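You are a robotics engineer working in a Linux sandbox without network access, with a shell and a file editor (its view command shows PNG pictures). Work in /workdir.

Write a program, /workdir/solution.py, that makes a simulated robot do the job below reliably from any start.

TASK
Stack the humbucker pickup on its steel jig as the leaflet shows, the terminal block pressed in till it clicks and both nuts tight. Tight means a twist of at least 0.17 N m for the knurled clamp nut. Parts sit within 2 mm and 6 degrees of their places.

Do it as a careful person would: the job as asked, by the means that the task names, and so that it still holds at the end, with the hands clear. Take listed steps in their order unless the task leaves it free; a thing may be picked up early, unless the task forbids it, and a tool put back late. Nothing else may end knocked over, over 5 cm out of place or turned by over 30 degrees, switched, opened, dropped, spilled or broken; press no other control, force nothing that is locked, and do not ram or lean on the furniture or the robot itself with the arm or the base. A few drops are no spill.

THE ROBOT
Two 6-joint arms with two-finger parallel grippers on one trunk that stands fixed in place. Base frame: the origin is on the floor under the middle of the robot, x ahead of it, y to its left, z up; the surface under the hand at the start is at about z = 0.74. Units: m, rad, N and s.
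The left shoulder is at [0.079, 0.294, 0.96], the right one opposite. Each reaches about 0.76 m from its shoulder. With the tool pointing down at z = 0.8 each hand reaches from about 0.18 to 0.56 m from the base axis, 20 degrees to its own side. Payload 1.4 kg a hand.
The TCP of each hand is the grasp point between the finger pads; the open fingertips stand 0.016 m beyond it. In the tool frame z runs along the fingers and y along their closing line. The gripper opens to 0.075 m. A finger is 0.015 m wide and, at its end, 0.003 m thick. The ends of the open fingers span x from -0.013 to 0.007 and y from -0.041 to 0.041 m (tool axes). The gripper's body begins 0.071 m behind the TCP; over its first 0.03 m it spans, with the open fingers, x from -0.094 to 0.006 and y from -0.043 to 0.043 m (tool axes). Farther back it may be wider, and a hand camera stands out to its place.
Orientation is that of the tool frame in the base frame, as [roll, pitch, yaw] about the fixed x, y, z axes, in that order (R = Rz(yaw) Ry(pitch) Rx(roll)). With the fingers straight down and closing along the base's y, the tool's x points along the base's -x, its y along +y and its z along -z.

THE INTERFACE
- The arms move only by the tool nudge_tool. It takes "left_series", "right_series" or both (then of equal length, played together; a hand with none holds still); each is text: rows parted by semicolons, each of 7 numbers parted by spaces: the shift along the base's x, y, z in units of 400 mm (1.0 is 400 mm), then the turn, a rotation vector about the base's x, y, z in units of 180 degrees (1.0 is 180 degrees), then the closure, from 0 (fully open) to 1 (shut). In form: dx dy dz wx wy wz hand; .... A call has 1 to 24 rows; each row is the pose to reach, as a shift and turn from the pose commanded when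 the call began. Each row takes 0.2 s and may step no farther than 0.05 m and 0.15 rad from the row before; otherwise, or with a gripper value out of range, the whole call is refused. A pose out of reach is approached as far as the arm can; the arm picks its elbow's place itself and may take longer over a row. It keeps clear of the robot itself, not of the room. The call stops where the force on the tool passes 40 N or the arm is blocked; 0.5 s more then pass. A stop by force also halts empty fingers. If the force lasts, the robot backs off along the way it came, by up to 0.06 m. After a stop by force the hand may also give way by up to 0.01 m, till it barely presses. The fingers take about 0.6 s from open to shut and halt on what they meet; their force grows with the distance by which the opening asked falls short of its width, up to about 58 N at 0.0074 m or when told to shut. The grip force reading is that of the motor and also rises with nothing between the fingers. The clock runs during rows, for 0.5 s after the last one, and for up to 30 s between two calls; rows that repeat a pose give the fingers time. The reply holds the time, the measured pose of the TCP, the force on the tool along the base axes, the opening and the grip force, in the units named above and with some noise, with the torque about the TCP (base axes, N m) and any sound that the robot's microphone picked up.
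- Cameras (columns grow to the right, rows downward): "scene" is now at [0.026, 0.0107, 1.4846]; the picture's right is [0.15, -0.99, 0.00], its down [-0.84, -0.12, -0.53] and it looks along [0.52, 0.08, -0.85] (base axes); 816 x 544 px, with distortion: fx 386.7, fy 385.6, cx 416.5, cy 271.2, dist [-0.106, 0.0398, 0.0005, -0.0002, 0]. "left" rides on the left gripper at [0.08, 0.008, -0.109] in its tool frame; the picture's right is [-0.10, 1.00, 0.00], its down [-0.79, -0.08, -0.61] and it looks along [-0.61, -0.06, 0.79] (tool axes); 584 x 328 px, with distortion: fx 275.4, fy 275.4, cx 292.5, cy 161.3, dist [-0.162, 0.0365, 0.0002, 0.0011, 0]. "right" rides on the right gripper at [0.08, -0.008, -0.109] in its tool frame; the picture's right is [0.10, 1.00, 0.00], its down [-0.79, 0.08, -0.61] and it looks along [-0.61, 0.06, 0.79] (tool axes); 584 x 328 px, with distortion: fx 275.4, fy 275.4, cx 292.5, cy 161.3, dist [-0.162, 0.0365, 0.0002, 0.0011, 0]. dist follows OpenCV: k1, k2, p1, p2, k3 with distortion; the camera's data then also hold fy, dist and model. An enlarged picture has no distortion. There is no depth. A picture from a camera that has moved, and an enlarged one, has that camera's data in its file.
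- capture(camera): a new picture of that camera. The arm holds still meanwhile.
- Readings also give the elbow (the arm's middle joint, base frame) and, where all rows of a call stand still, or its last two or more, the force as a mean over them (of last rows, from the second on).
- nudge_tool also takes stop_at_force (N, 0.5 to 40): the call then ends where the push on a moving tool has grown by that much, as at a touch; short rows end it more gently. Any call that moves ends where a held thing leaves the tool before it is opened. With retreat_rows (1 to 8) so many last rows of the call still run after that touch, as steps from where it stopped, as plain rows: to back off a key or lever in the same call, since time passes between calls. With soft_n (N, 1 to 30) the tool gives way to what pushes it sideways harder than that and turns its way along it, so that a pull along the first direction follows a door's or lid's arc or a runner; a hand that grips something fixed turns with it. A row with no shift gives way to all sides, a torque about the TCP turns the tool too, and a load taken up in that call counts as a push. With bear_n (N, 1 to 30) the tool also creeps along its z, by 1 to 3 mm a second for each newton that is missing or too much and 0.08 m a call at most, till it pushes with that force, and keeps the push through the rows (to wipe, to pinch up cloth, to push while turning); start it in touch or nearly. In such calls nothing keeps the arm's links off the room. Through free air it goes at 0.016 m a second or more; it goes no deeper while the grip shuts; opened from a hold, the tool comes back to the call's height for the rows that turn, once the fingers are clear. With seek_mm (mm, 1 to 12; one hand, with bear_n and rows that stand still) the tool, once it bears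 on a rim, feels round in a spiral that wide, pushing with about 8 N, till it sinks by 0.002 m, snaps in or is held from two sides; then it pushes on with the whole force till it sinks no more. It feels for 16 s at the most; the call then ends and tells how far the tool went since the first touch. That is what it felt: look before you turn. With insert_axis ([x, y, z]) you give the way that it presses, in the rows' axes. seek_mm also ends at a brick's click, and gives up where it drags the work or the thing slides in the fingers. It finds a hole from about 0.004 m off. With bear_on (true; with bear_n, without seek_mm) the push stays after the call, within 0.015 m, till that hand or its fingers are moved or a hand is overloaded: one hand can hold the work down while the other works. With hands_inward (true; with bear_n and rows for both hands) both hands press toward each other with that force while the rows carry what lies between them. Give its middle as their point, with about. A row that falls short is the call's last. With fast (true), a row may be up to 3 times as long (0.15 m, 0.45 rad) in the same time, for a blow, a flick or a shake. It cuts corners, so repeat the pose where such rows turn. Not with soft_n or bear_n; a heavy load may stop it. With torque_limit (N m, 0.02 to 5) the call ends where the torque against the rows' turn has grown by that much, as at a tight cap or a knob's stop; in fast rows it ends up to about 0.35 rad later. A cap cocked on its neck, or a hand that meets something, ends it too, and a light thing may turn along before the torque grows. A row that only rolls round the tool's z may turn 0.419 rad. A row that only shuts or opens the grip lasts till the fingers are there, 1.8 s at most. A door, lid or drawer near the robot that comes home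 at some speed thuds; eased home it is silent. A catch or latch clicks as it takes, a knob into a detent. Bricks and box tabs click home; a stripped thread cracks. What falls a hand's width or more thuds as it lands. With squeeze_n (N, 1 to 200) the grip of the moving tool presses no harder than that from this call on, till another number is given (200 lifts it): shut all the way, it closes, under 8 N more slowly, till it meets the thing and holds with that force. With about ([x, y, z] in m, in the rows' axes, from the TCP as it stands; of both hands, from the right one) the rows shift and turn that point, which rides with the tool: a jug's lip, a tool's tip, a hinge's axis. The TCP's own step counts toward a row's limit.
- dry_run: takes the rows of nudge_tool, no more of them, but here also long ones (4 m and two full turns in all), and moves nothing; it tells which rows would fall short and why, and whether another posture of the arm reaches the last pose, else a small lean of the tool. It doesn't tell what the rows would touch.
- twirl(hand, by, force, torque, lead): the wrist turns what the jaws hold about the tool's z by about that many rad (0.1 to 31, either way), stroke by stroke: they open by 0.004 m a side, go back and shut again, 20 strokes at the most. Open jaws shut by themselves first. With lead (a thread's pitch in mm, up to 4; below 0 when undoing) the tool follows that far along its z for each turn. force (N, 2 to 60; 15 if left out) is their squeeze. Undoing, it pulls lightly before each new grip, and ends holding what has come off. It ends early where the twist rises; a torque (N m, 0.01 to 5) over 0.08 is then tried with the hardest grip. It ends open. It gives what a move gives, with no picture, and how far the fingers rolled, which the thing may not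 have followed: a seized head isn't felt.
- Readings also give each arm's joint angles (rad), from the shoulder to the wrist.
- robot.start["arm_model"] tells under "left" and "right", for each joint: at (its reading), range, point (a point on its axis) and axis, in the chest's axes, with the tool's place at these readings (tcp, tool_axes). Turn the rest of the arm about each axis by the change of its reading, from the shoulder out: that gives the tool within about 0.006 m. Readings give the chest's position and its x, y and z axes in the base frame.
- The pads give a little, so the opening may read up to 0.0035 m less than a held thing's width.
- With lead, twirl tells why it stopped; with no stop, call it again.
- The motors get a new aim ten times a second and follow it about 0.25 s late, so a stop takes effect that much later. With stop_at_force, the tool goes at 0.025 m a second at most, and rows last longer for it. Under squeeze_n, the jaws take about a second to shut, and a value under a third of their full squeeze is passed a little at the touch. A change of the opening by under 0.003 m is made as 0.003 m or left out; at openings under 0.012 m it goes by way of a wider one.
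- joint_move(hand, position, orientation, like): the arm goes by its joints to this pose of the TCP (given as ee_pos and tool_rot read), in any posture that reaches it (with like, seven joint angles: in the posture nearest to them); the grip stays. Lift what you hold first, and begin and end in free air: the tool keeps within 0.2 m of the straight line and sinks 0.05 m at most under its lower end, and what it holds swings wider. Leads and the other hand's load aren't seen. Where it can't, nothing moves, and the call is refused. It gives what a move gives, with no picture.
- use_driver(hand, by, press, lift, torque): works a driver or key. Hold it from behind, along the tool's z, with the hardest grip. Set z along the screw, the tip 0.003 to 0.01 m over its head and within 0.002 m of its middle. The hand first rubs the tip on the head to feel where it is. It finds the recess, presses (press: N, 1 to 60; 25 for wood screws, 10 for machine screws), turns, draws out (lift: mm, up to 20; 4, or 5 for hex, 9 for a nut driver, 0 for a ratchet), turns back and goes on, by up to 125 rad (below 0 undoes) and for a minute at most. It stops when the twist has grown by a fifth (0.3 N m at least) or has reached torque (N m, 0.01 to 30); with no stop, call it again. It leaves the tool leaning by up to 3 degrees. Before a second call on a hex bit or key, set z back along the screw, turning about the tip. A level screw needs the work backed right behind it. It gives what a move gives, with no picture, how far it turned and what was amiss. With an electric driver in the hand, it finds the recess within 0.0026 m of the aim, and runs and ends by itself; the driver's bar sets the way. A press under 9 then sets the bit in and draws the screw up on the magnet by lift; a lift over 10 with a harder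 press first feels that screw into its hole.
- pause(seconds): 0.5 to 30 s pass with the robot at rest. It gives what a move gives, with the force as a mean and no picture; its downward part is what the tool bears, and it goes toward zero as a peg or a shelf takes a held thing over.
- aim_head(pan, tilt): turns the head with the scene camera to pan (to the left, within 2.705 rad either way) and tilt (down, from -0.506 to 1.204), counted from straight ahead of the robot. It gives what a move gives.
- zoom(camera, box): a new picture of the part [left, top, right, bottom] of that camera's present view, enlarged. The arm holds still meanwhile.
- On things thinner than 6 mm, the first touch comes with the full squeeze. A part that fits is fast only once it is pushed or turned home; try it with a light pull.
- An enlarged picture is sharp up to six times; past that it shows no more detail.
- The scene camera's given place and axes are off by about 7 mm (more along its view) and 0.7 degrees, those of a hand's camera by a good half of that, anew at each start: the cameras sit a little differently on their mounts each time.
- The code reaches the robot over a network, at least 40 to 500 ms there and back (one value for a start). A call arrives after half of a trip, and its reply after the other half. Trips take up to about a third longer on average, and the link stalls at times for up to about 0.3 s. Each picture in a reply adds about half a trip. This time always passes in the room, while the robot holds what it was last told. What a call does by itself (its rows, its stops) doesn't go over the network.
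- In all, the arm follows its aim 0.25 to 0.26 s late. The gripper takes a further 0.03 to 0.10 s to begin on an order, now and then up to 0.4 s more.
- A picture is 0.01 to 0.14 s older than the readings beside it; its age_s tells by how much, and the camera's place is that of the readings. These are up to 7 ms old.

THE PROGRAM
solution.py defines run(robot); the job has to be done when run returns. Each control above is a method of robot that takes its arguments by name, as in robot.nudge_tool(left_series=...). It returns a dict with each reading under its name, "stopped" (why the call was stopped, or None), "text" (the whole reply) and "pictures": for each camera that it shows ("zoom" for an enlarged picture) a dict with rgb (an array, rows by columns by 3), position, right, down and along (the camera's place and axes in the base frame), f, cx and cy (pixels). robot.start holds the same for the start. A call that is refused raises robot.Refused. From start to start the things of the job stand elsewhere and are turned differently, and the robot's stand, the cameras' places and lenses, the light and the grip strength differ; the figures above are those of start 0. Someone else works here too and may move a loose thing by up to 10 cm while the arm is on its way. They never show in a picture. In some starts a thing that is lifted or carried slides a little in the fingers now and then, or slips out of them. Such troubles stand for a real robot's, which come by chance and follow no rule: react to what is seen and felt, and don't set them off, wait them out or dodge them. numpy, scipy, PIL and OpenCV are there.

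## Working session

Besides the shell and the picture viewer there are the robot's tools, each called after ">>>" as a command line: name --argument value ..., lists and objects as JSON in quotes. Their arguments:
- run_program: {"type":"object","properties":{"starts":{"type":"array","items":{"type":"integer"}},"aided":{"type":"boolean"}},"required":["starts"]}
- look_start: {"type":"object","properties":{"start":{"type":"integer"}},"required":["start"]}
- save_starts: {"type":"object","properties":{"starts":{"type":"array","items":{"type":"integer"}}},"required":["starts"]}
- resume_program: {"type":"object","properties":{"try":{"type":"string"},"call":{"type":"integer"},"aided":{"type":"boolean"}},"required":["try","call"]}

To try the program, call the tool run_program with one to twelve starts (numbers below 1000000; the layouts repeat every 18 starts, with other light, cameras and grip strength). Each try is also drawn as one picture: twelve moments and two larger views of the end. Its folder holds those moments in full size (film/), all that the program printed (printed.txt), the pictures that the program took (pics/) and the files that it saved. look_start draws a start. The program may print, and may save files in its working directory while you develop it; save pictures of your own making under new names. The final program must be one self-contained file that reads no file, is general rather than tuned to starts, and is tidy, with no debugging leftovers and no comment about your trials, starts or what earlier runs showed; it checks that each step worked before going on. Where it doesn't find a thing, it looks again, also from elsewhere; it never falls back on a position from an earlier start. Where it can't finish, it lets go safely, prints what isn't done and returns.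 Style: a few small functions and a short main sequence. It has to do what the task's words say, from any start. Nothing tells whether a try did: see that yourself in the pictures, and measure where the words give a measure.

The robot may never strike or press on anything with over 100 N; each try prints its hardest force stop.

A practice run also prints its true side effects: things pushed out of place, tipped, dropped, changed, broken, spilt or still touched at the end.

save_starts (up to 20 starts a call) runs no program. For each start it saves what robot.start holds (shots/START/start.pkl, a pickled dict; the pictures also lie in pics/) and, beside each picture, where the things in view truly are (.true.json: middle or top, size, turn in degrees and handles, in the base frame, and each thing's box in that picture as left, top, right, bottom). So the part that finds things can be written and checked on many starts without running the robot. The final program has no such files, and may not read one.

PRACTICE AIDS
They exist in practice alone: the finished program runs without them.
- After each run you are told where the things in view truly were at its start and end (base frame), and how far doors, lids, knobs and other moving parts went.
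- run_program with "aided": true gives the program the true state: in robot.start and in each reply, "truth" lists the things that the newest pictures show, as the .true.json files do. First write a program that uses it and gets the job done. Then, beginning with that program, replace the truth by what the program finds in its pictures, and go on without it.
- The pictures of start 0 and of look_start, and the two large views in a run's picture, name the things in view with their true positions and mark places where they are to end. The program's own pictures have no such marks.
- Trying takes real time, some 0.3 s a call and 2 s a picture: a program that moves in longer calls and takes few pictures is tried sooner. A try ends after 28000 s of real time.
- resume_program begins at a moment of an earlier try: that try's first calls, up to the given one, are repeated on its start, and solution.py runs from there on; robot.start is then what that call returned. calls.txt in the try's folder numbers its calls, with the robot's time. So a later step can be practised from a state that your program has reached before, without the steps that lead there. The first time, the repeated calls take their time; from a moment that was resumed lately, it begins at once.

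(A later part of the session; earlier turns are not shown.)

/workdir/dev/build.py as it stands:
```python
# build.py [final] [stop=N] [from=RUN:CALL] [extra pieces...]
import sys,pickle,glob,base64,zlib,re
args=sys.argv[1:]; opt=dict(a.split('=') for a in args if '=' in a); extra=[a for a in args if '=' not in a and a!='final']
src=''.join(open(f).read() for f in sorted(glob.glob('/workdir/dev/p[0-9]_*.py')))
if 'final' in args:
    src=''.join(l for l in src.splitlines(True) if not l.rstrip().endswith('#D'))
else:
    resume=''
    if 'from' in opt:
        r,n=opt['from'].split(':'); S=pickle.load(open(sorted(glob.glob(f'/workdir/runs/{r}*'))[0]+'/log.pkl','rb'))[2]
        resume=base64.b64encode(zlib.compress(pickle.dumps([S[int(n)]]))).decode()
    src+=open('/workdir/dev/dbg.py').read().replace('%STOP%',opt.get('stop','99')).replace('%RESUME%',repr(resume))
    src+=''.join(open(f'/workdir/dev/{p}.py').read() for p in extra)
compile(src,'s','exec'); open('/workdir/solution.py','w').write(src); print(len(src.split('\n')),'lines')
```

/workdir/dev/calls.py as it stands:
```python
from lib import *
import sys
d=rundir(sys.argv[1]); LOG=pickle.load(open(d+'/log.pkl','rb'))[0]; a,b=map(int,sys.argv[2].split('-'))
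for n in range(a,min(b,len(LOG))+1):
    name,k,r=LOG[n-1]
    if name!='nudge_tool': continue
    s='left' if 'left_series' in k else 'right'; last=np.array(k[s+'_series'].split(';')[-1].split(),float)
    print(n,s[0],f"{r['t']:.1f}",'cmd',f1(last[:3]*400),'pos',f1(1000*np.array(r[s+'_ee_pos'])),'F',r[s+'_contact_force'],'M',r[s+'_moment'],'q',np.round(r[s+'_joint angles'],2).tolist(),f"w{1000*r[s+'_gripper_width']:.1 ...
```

View /tmp/a.png

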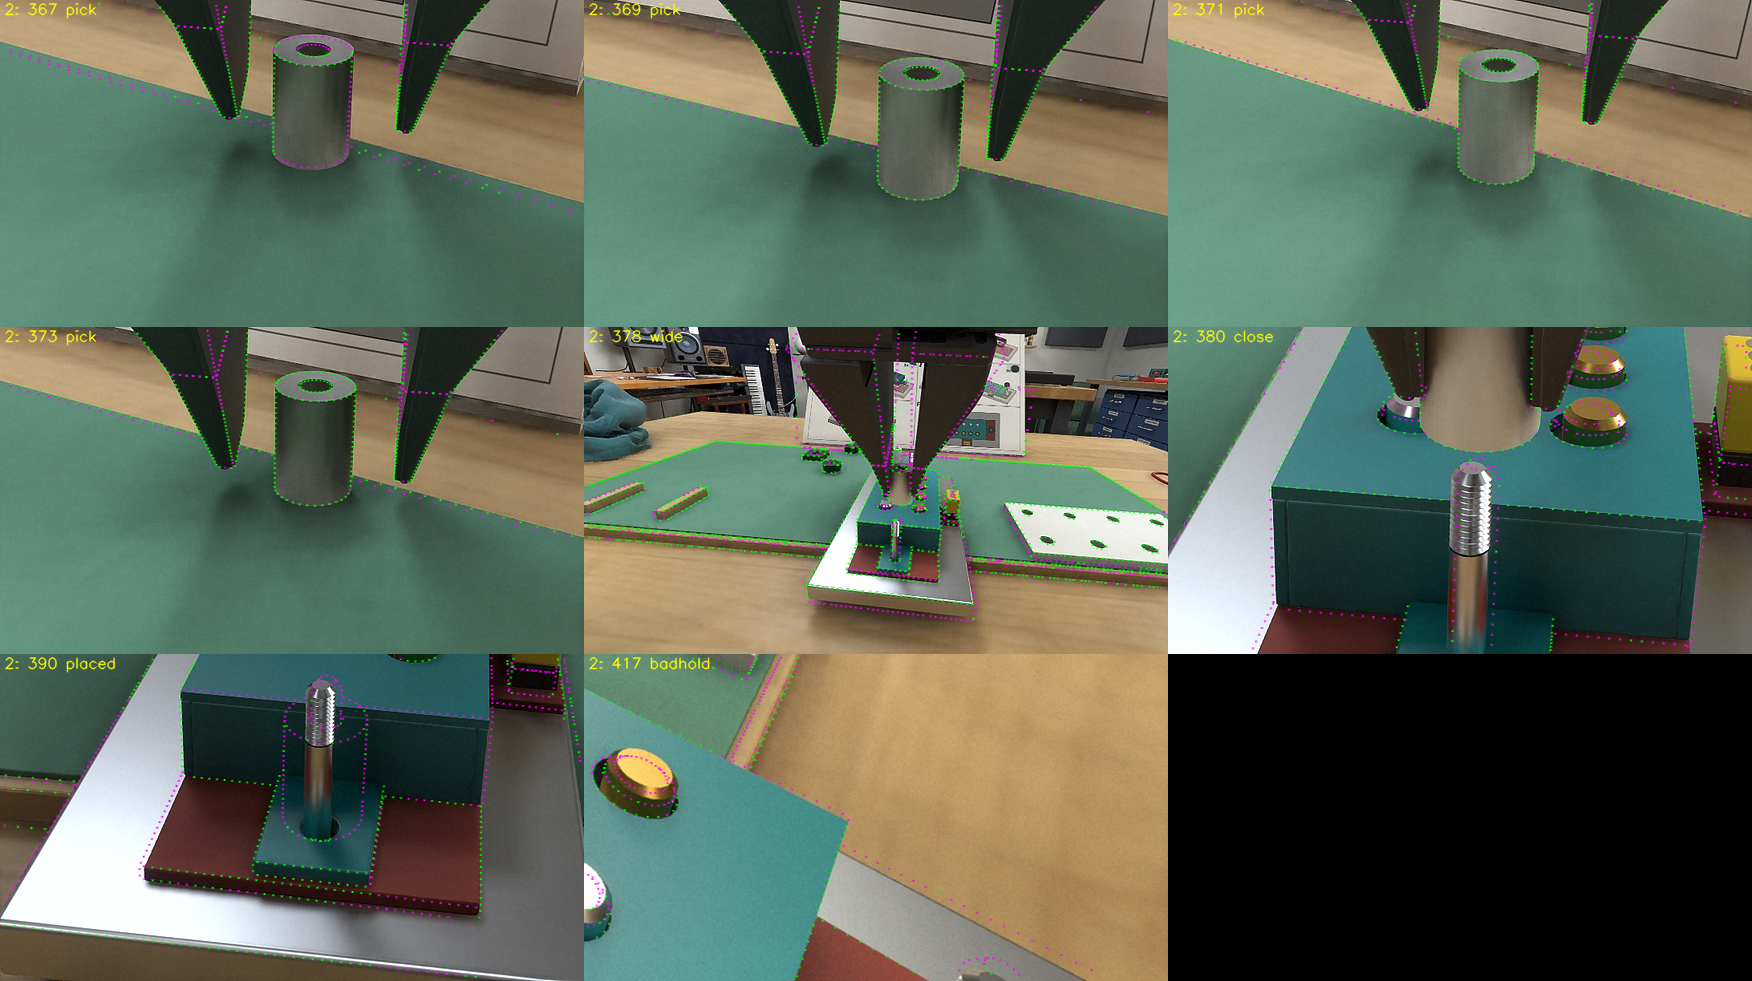

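```bash
cd /workdir/dev; export OMP_NUM_THREADS=1 OPENBLAS_NUM_THREADS=1; python calls.py 021_start2 434-459 | cut -c1-180; sed -n '/^196 7 pole/,/^222 8 pole/p' ../runs/021_start5/said.txt | grep -v "checkp" | cut -c1-130; grep -h "hover miss\|stir\|touch miss" ../runs/021_start[25]/said.txt | awk '{printf "%s %s %s %s %s %s | ", $1,$2,$3,$4,$5,$6,$7} NR%4==0{print ""}' | head -0; python show.py 021_start5 200-222 442
```

```text
434 l 993.4 cmd [265.0 -163.7 -109.6] pos [451.4 335.2 887.1] F [4.0, -1.4, -0.2] M [0.03, 0.0, 0.03] q [0.15, 0.5, 0.0, 1.66, 0.81, 2.28, 0.5] w27.6 
435 l 998.8 cmd [-94.6 -167.4 -109.8] pos [356.8 166.5 779.9] F [0.3, 0.1, 0.2] M [-0.02, 0.02, 0.02] q [0.49, 0.33, 0.0, 2.8, -0.86, 1.82, 0.49] w27.6 
436 l 1000.9 cmd [-1.9 0.0 -0.3] pos [354.8 166.7 778.5] F [-0.6, 0.2, 0.4] M [-0.05, -0.01, -0.02] q [0.48, 0.33, 0.0, 2.81, -0.85, 1.81, 0.5] w27.6 
438 l 1005.9 cmd [-4.1 -0.0 -24.1] pos [349.8 168.8 757.4] F [-6.0, 1.8, 6.6] M [0.12, 0.0, 0.06] q [0.58, 0.5, 0.0, 2.82, -1.04, 1.99, 0.44] w27.6 
439 l 1007.8 cmd [-5.0 0.0 -5.1] pos [349.9 167.2 756.4] F [-5.9, 0.8, 9.1] M [0.13, 0.04, 0.09] q [0.62, 0.48, 0.0, 2.77, -0.92, 2.06, 0.44] w27.6 
440 l 1008.7 cmd [5.9 -0.4 5.5] pos [352.3 166.5 757.4] F [-3.0, 1.1, 4.5] M [0.06, 0.01, -0.01] q [0.6, 0.51, 0.0, 2.8, -1.03, 2.01, 0.46] w27.6 
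442 l 1013.0 cmd [-26.9 -2.1 -0.1] pos [326.5 163.0 757.1] F [0.3, -0.8, 1.5] M [0.04, 0.02, 0.02] q [0.68, 0.47, 0.0, 2.86, -1.0, 2.06, 0.44] w27.6 
444 l 1016.3 cmd [-1.6 2.0 -0.4] pos [324.4 164.7 756.6] F [-2.4, 0.6, 3.4] M [0.08, 0.0, 0.04] q [0.68, 0.45, 0.0, 2.85, -0.95, 2.05, 0.4] w27.6 
446 l 1017.6 cmd [0.0 0.0 0.0] pos [324.8 169.4 756.4] F [-2.1, 0.8, 2.6] M [0.05, 0.0, 0.05] q [0.68, 0.45, 0.0, 2.85, -0.94, 2.06, 0.39] w0.0 
447 l 1018.9 cmd [0.0 0.0 0.0] pos [324.5 165.1 756.8] F [-0.5, -0.5, -0.1] M [0.05, -0.04, -0.02] q [0.68, 0.45, 0.0, 2.85, -0.95, 2.05, 0.4] w28.1 
448 l 1020.8 cmd [0.7 0.4 28.4] pos [323.4 165.4 774.9] F [0.0, -0.7, -0.3] M [0.02, 0.04, -0.04] q [0.67, 0.3, 0.0, 2.85, -0.8, 2.03, 0.4] w28.1 
449 l 1021.7 cmd [117.9 208.9 126.6] pos [323.4 165.4 774.9] F [0.2, -0.5, -0.1] M [0.05, -0.02, 0.0] q [0.67, 0.3, 0.0, 2.85, -0.8, 2.03, 0.4] w28.1 
450 l 1022.5 cmd [-262.2 123.1 88.8] pos [323.4 165.4 774.9] F [0.3, -0.2, -0.4] M [-0.02, 0.05, 0.0] q [0.67, 0.3, 0.0, 2.85, -0.8, 2.03, 0.4] w28.1 
451 l 1023.4 cmd [-3.1 -0.3 0.3] pos [323.4 165.4 774.8] F [0.5, -0.3, 0.4] M [0.01, 0.01, 0.01] q [0.67, 0.3, 0.0, 2.85, -0.8, 2.03, 0.4] w28.1 
459 l 1034.2 cmd [97.2 -189.5 -67.4] pos [344.5 116.5 760.1] F [0.5, -0.6, 0.6] M [0.08, 0.22, 0.01] q [0.76, 0.56, 0.0, 2.76, -1.09, 2.03, 0.27] w28.1 stopped in row 6 (left hand)
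196 7 pole brass at [503.0 -146.6 763.2] right cost 5 tilt 29 skew 0 rest False
201  pick 0.75 0.88 tint 0.92 0.92 part [-0.1 0.1 -0.1][0.0 0.3 0.5] err [8.5 5.5 8.0][1.7 -5.4 1.4] miss [-1.7 -12.7 24.7][1.2 -3
203  pick 0.00 0.60 tint 1.00 1.0 part [-0.6 2.3 -0.0][0.0 0.0 0.3] err [8.5 5.5 8.0][1.7 -5.4 1.4] miss [-0.8 -2.0 -0.9][-0.0 0.3
205  pick 0.00 0.58 tint 0.99 0.99 part [0.2 2.6 0.0][-0.0 0.0 -1.9] err [8.5 5.5 8.0][1.7 -5.4 1.4] miss [-0.0 -2.2 0.7][-0.0 0.0
206  closed 8.1 of 9.4 force 55.1 moved [0.4 -2.4 1.3][-0.1 0.1 1.9]
210   hold 0.90 [0.0 -0.1 -0.1][-1.1 0.4 -0.0] tries (0.0, 0, 1)
210  wide 0.58 0.53 stack [-0.0 -0.1 0.0][-0.0 -0.0 0.1] err [-2.3 15.4 0.5][2.3 -3.6 1.1] miss [-2.0 0.3 10.0][-0.6 -1.5 0.1]
212   close 0.14 [0.0 -0.0 -0.0] hold 0.93 [-0.1 -0.1 -0.2][-0.1 -0.2 0.1] err [-3.0 15.5 0.3][2.3 -3.6 1.1]
212  hover miss [3.7 3.2 14.1][0.8 -1.2 0.2]
214   close 0.16 [-0.0 -0.0 0.0] hold 0.82 [-0.0 0.1 0.1][0.1 0.2 -0.1] err [-2.7 15.5 0.4][2.3 -3.6 1.1]
214  hover miss [2.8 1.1 9.2][0.6 -0.3 -0.1]
216   close 0.16 [0.0 0.0 -0.0] hold 0.83 [-0.0 0.0 0.1][0.0 0.1 -0.1] err [-2.3 15.8 1.1][2.3 -3.6 1.1]
216  hover miss [1.1 2.3 7.5][0.3 -0.1 0.0]
217  stir 3 miss [-4.5 -5.3 -8.1][-1.1 1.3 -0.3]
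222  placed 0.40 tint 1.00 off [0.2 -0.1 1.4][-0.7 -1.5 -0.0]
222 8 pole brass at [565.2 -180.4 744.7] right cost 10 tilt -35 skew 0 rest False
9
```

View /tmp/a.png

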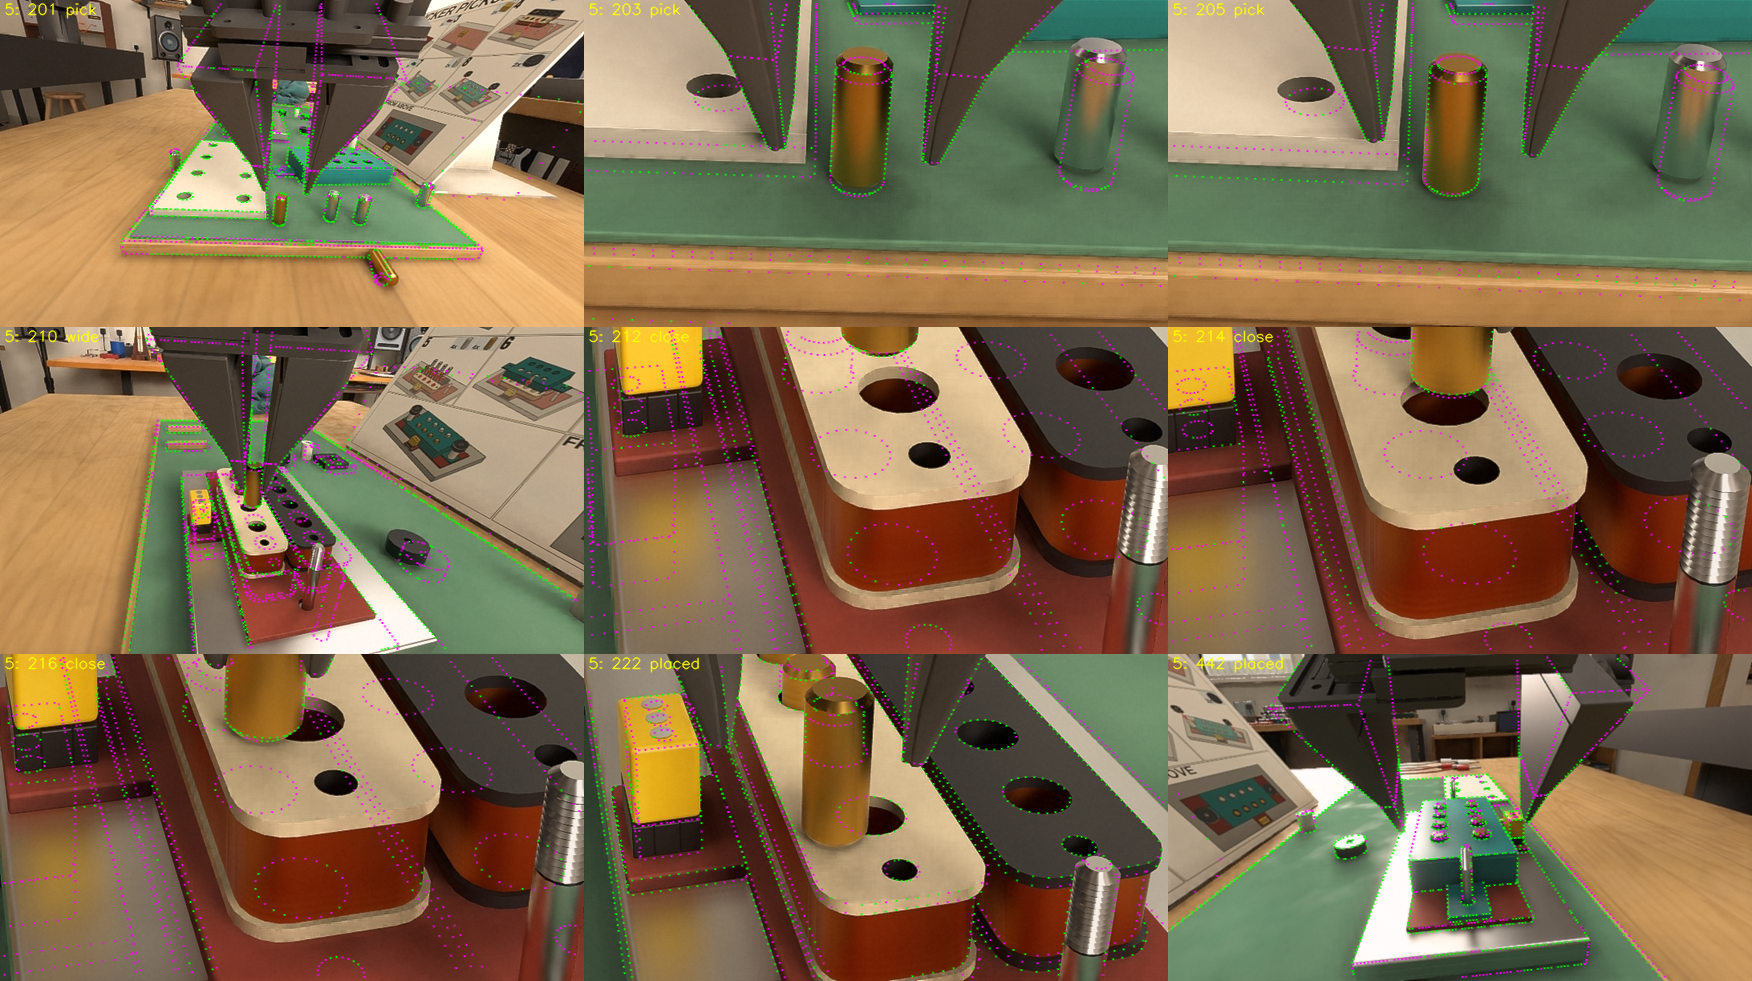

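```bash
cd /workdir; cd dev; wc -l p*.py dbg.py build.py
```

```text
  143 p1_geom.py
   56 p2_parts.py
  147 p3_vision.py
  233 p4_arm.py
  162 p5_plan.py
  264 p6_find.py
  277 p7_hand.py
  159 p8_job.py
   44 dbg.py
   14 build.py
 1499 total
```

```bash
cd /workdir/dev; cat p1_geom.py p2_parts.py
```

```text
"""Stacks the humbucker pickup on its jig. Lengths are in mm, angles in rad, poses are 4 x 4 matrices."""
import cv2
import numpy as np
from scipy.spatial import ConvexHull
from scipy.spatial.transform import Rotation

DEG = np.pi / 180
X, Y, Z = np.eye(3)


class Trouble(Exception):
    """A step went wrong."""


# ---------------------------------------------------------------- geometry

def pose(at=(0, 0, 0), turn=(0, 0, 0)):
    """The pose at a point, turned by a rotation vector."""
    T = np.eye(4)
    T[:3, :3] = cv2.Rodrigues(np.array(turn, float))[0]
    T[:3, 3] = at
    return T


def frame(at, x, y, z):
    T = np.eye(4)
    T[:3] = np.column_stack([x, y, z, at])
    return T


def inv(T):
    return np.linalg.inv(T)


def apply(T, points):
    return np.asarray(points, float) @ T[:3, :3].T + T[:3, 3]


def turn_of(T):
    return Rotation.from_matrix(T[:3, :3]).as_rotvec()


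def about(point, turn):
    return pose(point, turn) @ pose(-np.asarray(point, float))


def norm(v):
    return np.linalg.norm(v, axis=-1)


def unit(v):
    return v / np.maximum(norm(v), 1e-9)[..., None]


def ring(r, z, x=0, y=0, n=32):
    a = np.arange(n) * 2 * np.pi / n
    return np.column_stack([x + r * np.cos(a), y + r * np.sin(a), np.full(n, z)])


def rod(r, z0, z1, x=0, y=0, n=32):
    return np.vstack([ring(r, z0, x, y, n), ring(r, z1, x, y, n)])


def slab(length, width, z0, z1, x=0, y=0, corner=0):
    return np.vstack([rod(corner, z0, z1, x + i * (length / 2 - corner), y + j * (width / 2 - corner), 16 if corner else 1)
                      for i in (-1, 1) for j in (-1, 1)])


def hole(r, z, x=0, y=0, facing=1):
    """A rim on a face that looks up (or down), as its corners and the face's normal."""
    return ring(r, z, x, y, 24), facing * Z


class Shape:
    """Convex solids and rims, with points along all their edges."""

    def __init__(self, solids, rims=(), step=1.5):
        self.solids, self.rims, self.planes, edges = solids, rims, [], []
        for corners in solids:
            hull = ConvexHull(corners)
            self.planes.append(np.unique(hull.equations.round(5), axis=0))
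            normals = hull.equations[:, :3]
            for i, others in enumerate(hull.neighbors):
                for k, j in enumerate(others):
                    if i < j and normals[i] @ normals[j] < 0.9999:
                        edges.append((*corners[np.delete(hull.simplices[i], k)], normals[i], normals[j]))
        for corners, normal in rims:
            edges += [(a, b, normal, normal) for a, b in zip(corners, np.roll(corners, 1, 0))]
        rows = []
        for a, b, n1, n2 in edges:
            n = max(1, round(norm(b - a) / step))
            rows += [(a + (b - a) * (i + 0.5) / n, unit(b - a), n1, n2, [norm(b - a) / n] * 3) for i in range(n)]
        self.points, self.tangents, self.n1, self.n2, lengths = np.array(rows).transpose(1, 0, 2)
        self.lengths = lengths[:, 0]
        bend = (self.n1 * self.n2).sum(1)
        self.smooth = (bend > 0.85) & (bend < 0.9999)
        self.corners = np.vstack(solids)
        self.middle = (self.corners.min(0) + self.corners.max(0)) / 2
        self.radius = norm(self.corners - self.middle).max()

    def facing(self, eye):
        """Which edge points face an eye: creases, rims and the outline of round sides."""
        a, b = (((eye - self.points) * n).sum(1) > 0 for n in (self.n1, self.n2))
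        return (a | b) & ~(self.smooth & a & b)

    def hides(self, points, eye, margin=-0.2):
        """Which points lie behind the solids, these being grown by the margin."""
        rays = eye - points
        t = np.clip(((self.middle - points) * rays).sum(1) / (rays * rays).sum(1), 0, 1)
        near = np.flatnonzero(norm(points + t[:, None] * rays - self.middle) < self.radius + 3)
        hidden = np.zeros(len(points), bool)
        for planes in self.planes if len(near) else ():
            height = points[near] @ planes[:, :3].T + planes[:, 3] - margin
            rate = rays[near] @ planes[:, :3].T + 1e-9
            enter = np.where(rate < 0, -height / rate, 0).max(1).clip(0)
            leave = np.where(rate > 0, -height / rate, 1).min(1)
            hidden[near] |= leave > enter
        return hidden

    def distance(self, points):
        """How far points lie outside the solids, at least."""
        return np.min([(points @ p[:, :3].T + p[:, 3]).max(-1) for p in self.planes], axis=0)


class Body:
    def __init__(self, kind, T, shape=None, colour=""):
        self.kind, self.T, self.shape, self.colour = kind, T, shape or SHAPES[kind], colour

    @property
    def corners(self):
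        return apply(self.T, self.shape.corners)

    @property
    def middle(self):
        return apply(self.T, self.shape.middle)

    @property
    def top(self):
        return np.r_[self.middle[:2], self.corners[:, 2].max()]

    def at(self, T):
        return Body(self.kind, T, self.shape, self.colour)


# ---------------------------------------------------------------- the things of the job

TWO, FOUR = (-1, 1), (-1.5, -0.5, 0.5, 1.5)
FLAT, TIPPED, SIDE, END = (0, 0, 0), (42, 0, 0), (90, 0, 0), (0, 90, 0)     # how a thing may lie, as turns in degrees
TABLE, MAT = 740.0, 751.0
POST, PIN, ROW, PITCH, SOCKET = 66, 42, 13, 19, -40.4    # where the posts, pins, coils, poles and the socket are


def chamfered(r, z0, z1, x=0, y=0, edge=1.0, n=32):
    return np.vstack([ring(r - edge, z0, x, y, n), rod(r, z0 + edge, z1 - edge, x, y, n), ring(r - edge, z1, x, y, n)])


def through(r, z0, z1, x=0, y=0):
    return [hole(r, z1, x, y), hole(r, z0, x, y, -1)]


def finger(side):
    levels = [[(x, side * y, z) for x in (far, near) for y in (0, thick)]
              for z, far, near, thick in ((16, -5, 5.5, 2.2), (15, -5.5, 6, 2.9), (-10, -28, 6, 7.15), (-66, -78, 6, 28))]
    return Shape([np.vstack(levels[:3]), np.vstack(levels[2:])], step=1)


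SHAPES = {
    "board": Shape([slab(637.4, 248.8, -11, -1), slab(631.4, 242.8, -1, 0)], step=3),
    "mat": Shape([slab(631.4, 242.8, -0.1, 0)], step=3),
    "tray": Shape([slab(162, 81, 0, 6)], [hole(5.5, 6, i * 42, j * 22.5) for i in FOUR for j in TWO]),
    "holder": Shape([slab(30, 30, 0, 8)], [hole(7, 8)]),
    "riser": Shape([slab(8, 50, 0, 9, i * 35) for i in TWO]),
    "jig": Shape([slab(179.2, 99.6, 0, 13.6)] + [np.vstack([rod(2.5, 13, 48, i * POST, n=16), ring(1.4, 50, i * POST, n=16)]) for i in TWO]),
    "plate": Shape([slab(154, 58, 0, 2.8), slab(28, 19, 0, 2.8, 0, -38.5), slab(18, 10, 2.8, 9.2, 0, SOCKET)]
                   + [np.vstack([rod(1.75, 2, 14.4, i * PIN, j * ROW, 16), ring(0.8, 16, i * PIN, j * ROW, 16)]) for i in TWO for j in TWO],
                   [hole(3.25, 2.8, i * POST) for i in TWO] + [(slab(12.4, 3.8, 9.2, 9.2, 0, SOCKET)[[0, 2, 6, 4]], Z)]),
    "block": Shape([slab(17.7, 9.9, 0, 13.8)] + [slab(1.1, 2.3, -4.8, 0, i * 5) for i in (-1, 0, 1)],
                   [hole(1.8, 13.8, i * 5) for i in (-1, 0, 1)], step=1),
    "coil": Shape([slab(96, 24, z, z + 1.5, corner=5.5) for z in (0, 14.5)] + [slab(93, 21, 1.5, 14.5, corner=4.5)],
                  sum([through(5.1, 0, 16, i * PITCH) for i in FOUR] + [through(2.35, 0, 16, i * PIN) for i in TWO], [])),
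    "pole": Shape([chamfered(4.7, 0, 23, edge=1.2)], step=1),
    "cover": Shape([slab(104, 58, 0, 19.6), slab(152, 20, 0, 2.8)],
                   [hole(5.8, 19.6, i * PITCH, j * ROW) for i in FOUR for j in TWO] + [hole(3.35, 2.8, i * POST) for i in TWO]),
    "sleeve": Shape([rod(7, 0, 20)], through(2.9, 0, 20), step=1),
    "nut": Shape([rod(12.4, 2.3, 11.7), rod(5, 0, 2.3)], through(2.75, 0, 11.7)),
}
FINGERS = {side: finger(side) for side in TWO}


def fingers(T, opening):
    return [Body("finger", T @ pose([0, side * opening / 2, 0]), FINGERS[side]) for side in TWO]


# The leaflet's steps: kind, colour, the step whose part guides this one (0: the jig), and the place in that part's axes.
STEPS = [("jig", "", 0, (0, 0, 0)), ("plate", "", 0, (0, 0, 14)), ("block", "", 1, (0, SOCKET, 9.2)),
         ("coil", "cream", 1, (0, -ROW, 3)), ("coil", "black", 1, (0, ROW, 3)),
         *[("pole", metal, coil, (i * PITCH, 0, 0)) for metal, coil in (("brass", 3), ("steel", 4)) for i in FOUR],
         ("cover", "", 0, (0, 0, 17)),
         *[(kind, "", 0, (i * POST, 0, z)) for kind, z in (("sleeve", 20), ("nut", 40)) for i in TWO]]
```

```bash
cd /workdir/dev; cat p3_vision.py
```

```text
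# ---------------------------------------------------------------- fitting shapes to pictures

class View:
    """An enlarged picture, its camera's pose and its colour gradients."""

    def __init__(self, picture, T, white=215):
        self.T, self.rgb, self.f, self.white = T, picture["rgb"], picture["f"], white
        self.centre = np.array([picture["cx"], picture["cy"]])
        self.size = np.array(self.rgb.shape[1::-1])
        self.tone = cv2.GaussianBlur(np.log(self.rgb.astype(np.float32) + 25), (0, 0), 1.0)
        self.gx = cv2.Sobel(self.tone, -1, 1, 0, scale=1 / 8)
        self.gy = cv2.Sobel(self.tone, -1, 0, 1, scale=1 / 8)
        self.grain = max(0.002, float(np.percentile(norm(self.gx[::4, ::4]), 35)))

    @property
    def eye(self):
        return self.T[:3, 3]

    def project(self, points):
        c = (points - self.eye) @ self.T[:3, :3]
        return c[..., :2] / np.maximum(c[..., 2:], 1) * self.f + self.centre

    def ray(self, pixels):
        flat = (np.asarray(pixels) - self.centre) / self.f
        return np.concatenate([flat, np.ones_like(flat[..., :1])], -1) @ self.T[:3, :3].T

    def on_level(self, pixels, z):
        ray = self.ray(pixels)
        return self.eye + ray * ((z - self.eye[2]) / ray[..., 2:])

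    def shows(self, pixels, border=3):
        return ((pixels > border) & (pixels < self.size - 1 - border)).all(-1)

    def sample(self, image, pixels):
        flat = pixels.astype(np.float32).reshape(len(pixels), -1, 2)
        return cv2.remap(image, flat, None, cv2.INTER_LINEAR).reshape(*pixels.shape[:-1], -1)

    def contrast(self, pixels, normals):
        """How strongly an edge with these normals shows at these pixels."""
        gx, gy = self.sample(self.gx, pixels), self.sample(self.gy, pixels)
        nx, ny = normals[..., :1], normals[..., 1:]
        return (norm(gx * nx + gy * ny) - 0.8 * norm(gx * ny - gy * nx)).clip(0)

    def belief(self, contrast, faint=0.008):
        return contrast ** 2 / (contrast ** 2 + (3 * self.grain) ** 2 + faint ** 2)


def camera_pose(picture):
    T = frame(1000 * np.array(picture["position"]), picture["right"], picture["down"], picture["along"])
    return pose(T[:3, 3], turn_of(T))


def outline(view, bodies, others=(), most=700):
    """The bodies' edge points that the view should show, with their pixels and normals in the picture."""
    points, tangents, lengths = [], [], []
    for body in bodies:
        seen = body.shape.facing(apply(inv(body.T), view.eye))
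        points.append(apply(body.T, body.shape.points[seen]))
        tangents.append(body.shape.tangents[seen] @ body.T[:3, :3].T)
        lengths.append(body.shape.lengths[seen])
    points, tangents, lengths = np.vstack(points), np.vstack(tangents), np.concatenate(lengths)
    pixels = view.project(points)
    along = view.project(points + tangents) - pixels
    spans = np.cumsum(norm(along) * lengths * view.shows(pixels))
    keep = np.flatnonzero(np.diff(spans // max(2.5, spans[-1] / most), prepend=0))
    keep = keep[in_sight(view, points[keep], [*bodies, *others], bodies)]
    return points[keep], pixels[keep], unit(along[keep])[:, ::-1] * [1, -1]


def in_sight(view, points, bodies, exact=()):
    """The indices of the points that none of the bodies hides."""
    keep = np.arange(len(points))
    for body in bodies:
        to_body = inv(body.T)
        margin = 0.4 if body.kind == "finger" and body not in exact else -0.2
        keep = keep[~body.shape.hides(apply(to_body, points[keep]), apply(to_body, view.eye), margin)]
    return keep


def support(view, pixels, normals, faint=0.008):
    """For each edge point, how well the picture bears it out, from 0 to 1."""
    if not len(pixels):
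        return np.zeros(0)
    line = pixels[:, None] + np.arange(-3, 4)[:, None] * normals[:, None]
    contrast = view.contrast(line, normals[:, None])
    top = contrast[:, 2:5].max(1)
    return view.belief(top, faint) * (top >= 0.9 * contrast.max(1))


def best_shift(view, pixels, normals, reach):
    """The shift in the picture, within the reach, that lays the edge points best on edges."""
    few = slice(None, None, max(1, len(pixels) // 160))
    shift = np.zeros(2)
    for span, step in ((reach, max(2, reach / 14)), (max(2, reach / 14), max(1, reach / 42))):
        side = np.arange(-span, span + 0.01, step)
        shifts = shift + np.stack(np.meshgrid(side, side), -1).reshape(-1, 2)
        score = view.belief(view.contrast(pixels[few, None] + shifts, normals[few, None])).mean(0)
        shift = shifts[np.argmax(score * (1 - 0.12 * (norm(shifts) / reach) ** 2))]
    return shift


def edge_offsets(view, pixels, normals, reach):
    """Along each normal, the edges that the picture has: their offsets and how much each is to be believed."""
    steps = np.arange(-reach - 1, reach + 2.0)
    c = view.contrast(pixels[:, None] + steps[:, None] * normals[:, None], normals[:, None])
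    a, b, c = c[:, :-2], c[:, 1:-1], c[:, 2:]
    offsets = steps[1:-1] + np.clip(0.5 * (a - c) / (a - 2 * b + c - 1e-9), -0.5, 0.5)
    return offsets, ((b > a) & (b >= c)) * view.belief(b) * (b / (b.max(1, keepdims=True) + 1e-9)) ** 0.5


def fit(views, bodies, others, pivot, spread, search=0, reaches=(9, 5, 3)):
    """Moves the bodies as one till their edges meet those in the views.

    The spread tells how far they may be off along and about the pivot's axes, the search how many mm sideways
    they are first looked for. Returns the motion and the share of the edges that were found."""
    spread, change, share = np.array(spread, float), np.zeros(6), 0.0
    for turn, reach in enumerate(reaches):
        moved = pivot @ pose(change[:3], change[3:])
        now = [b.at(moved @ inv(pivot) @ b.T) for b in bodies]
        rows = []
        for view in views:
            points, pixels, normals = outline(view, now, others)
            if len(points) < 8:
                continue
            nudges = [moved @ pose(d[:3], d[3:]) @ inv(moved) for d in np.eye(6) * 1e-3]
            slopes = np.stack([((view.project(apply(n, points)) - pixels) * normals).sum(1) for n in nudges], 1) * 1e3
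            shift = np.zeros(2)
            if search and turn == 0:
                shift = best_shift(view, pixels, normals, search * view.f / np.median(norm(points - view.eye)))
            offsets, beliefs = edge_offsets(view, pixels + shift, normals, reach)
            rows.append((slopes, offsets + (normals @ shift)[:, None], beliefs, normals @ shift))
        if not rows:
            return np.eye(4), 0.0
        slopes, offsets, beliefs, guess = (np.concatenate(part) for part in zip(*rows))
        index = np.arange(len(slopes))
        for width in np.geomspace(0.7 * reach, 0.3 * reach, 4):
            weights = beliefs * np.exp(-0.5 * ((offsets - guess[:, None]) / width) ** 2)
            pick = weights.argmax(1)
            weighted = slopes.T * weights[index, pick] / (width ** 2 * max(1, len(slopes) / 150))
            step = np.linalg.solve(weighted @ slopes + np.diag(spread ** -2.0),
                                   weighted @ offsets[index, pick] - change / spread ** 2)
            guess = slopes @ step
        change += step
        share = float(((beliefs > 0.3) & (np.abs(offsets - guess[:, None]) < 1.5)).any(1).mean())
    return pivot @ pose(change[:3], change[3:]) @ inv(pivot), share
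```

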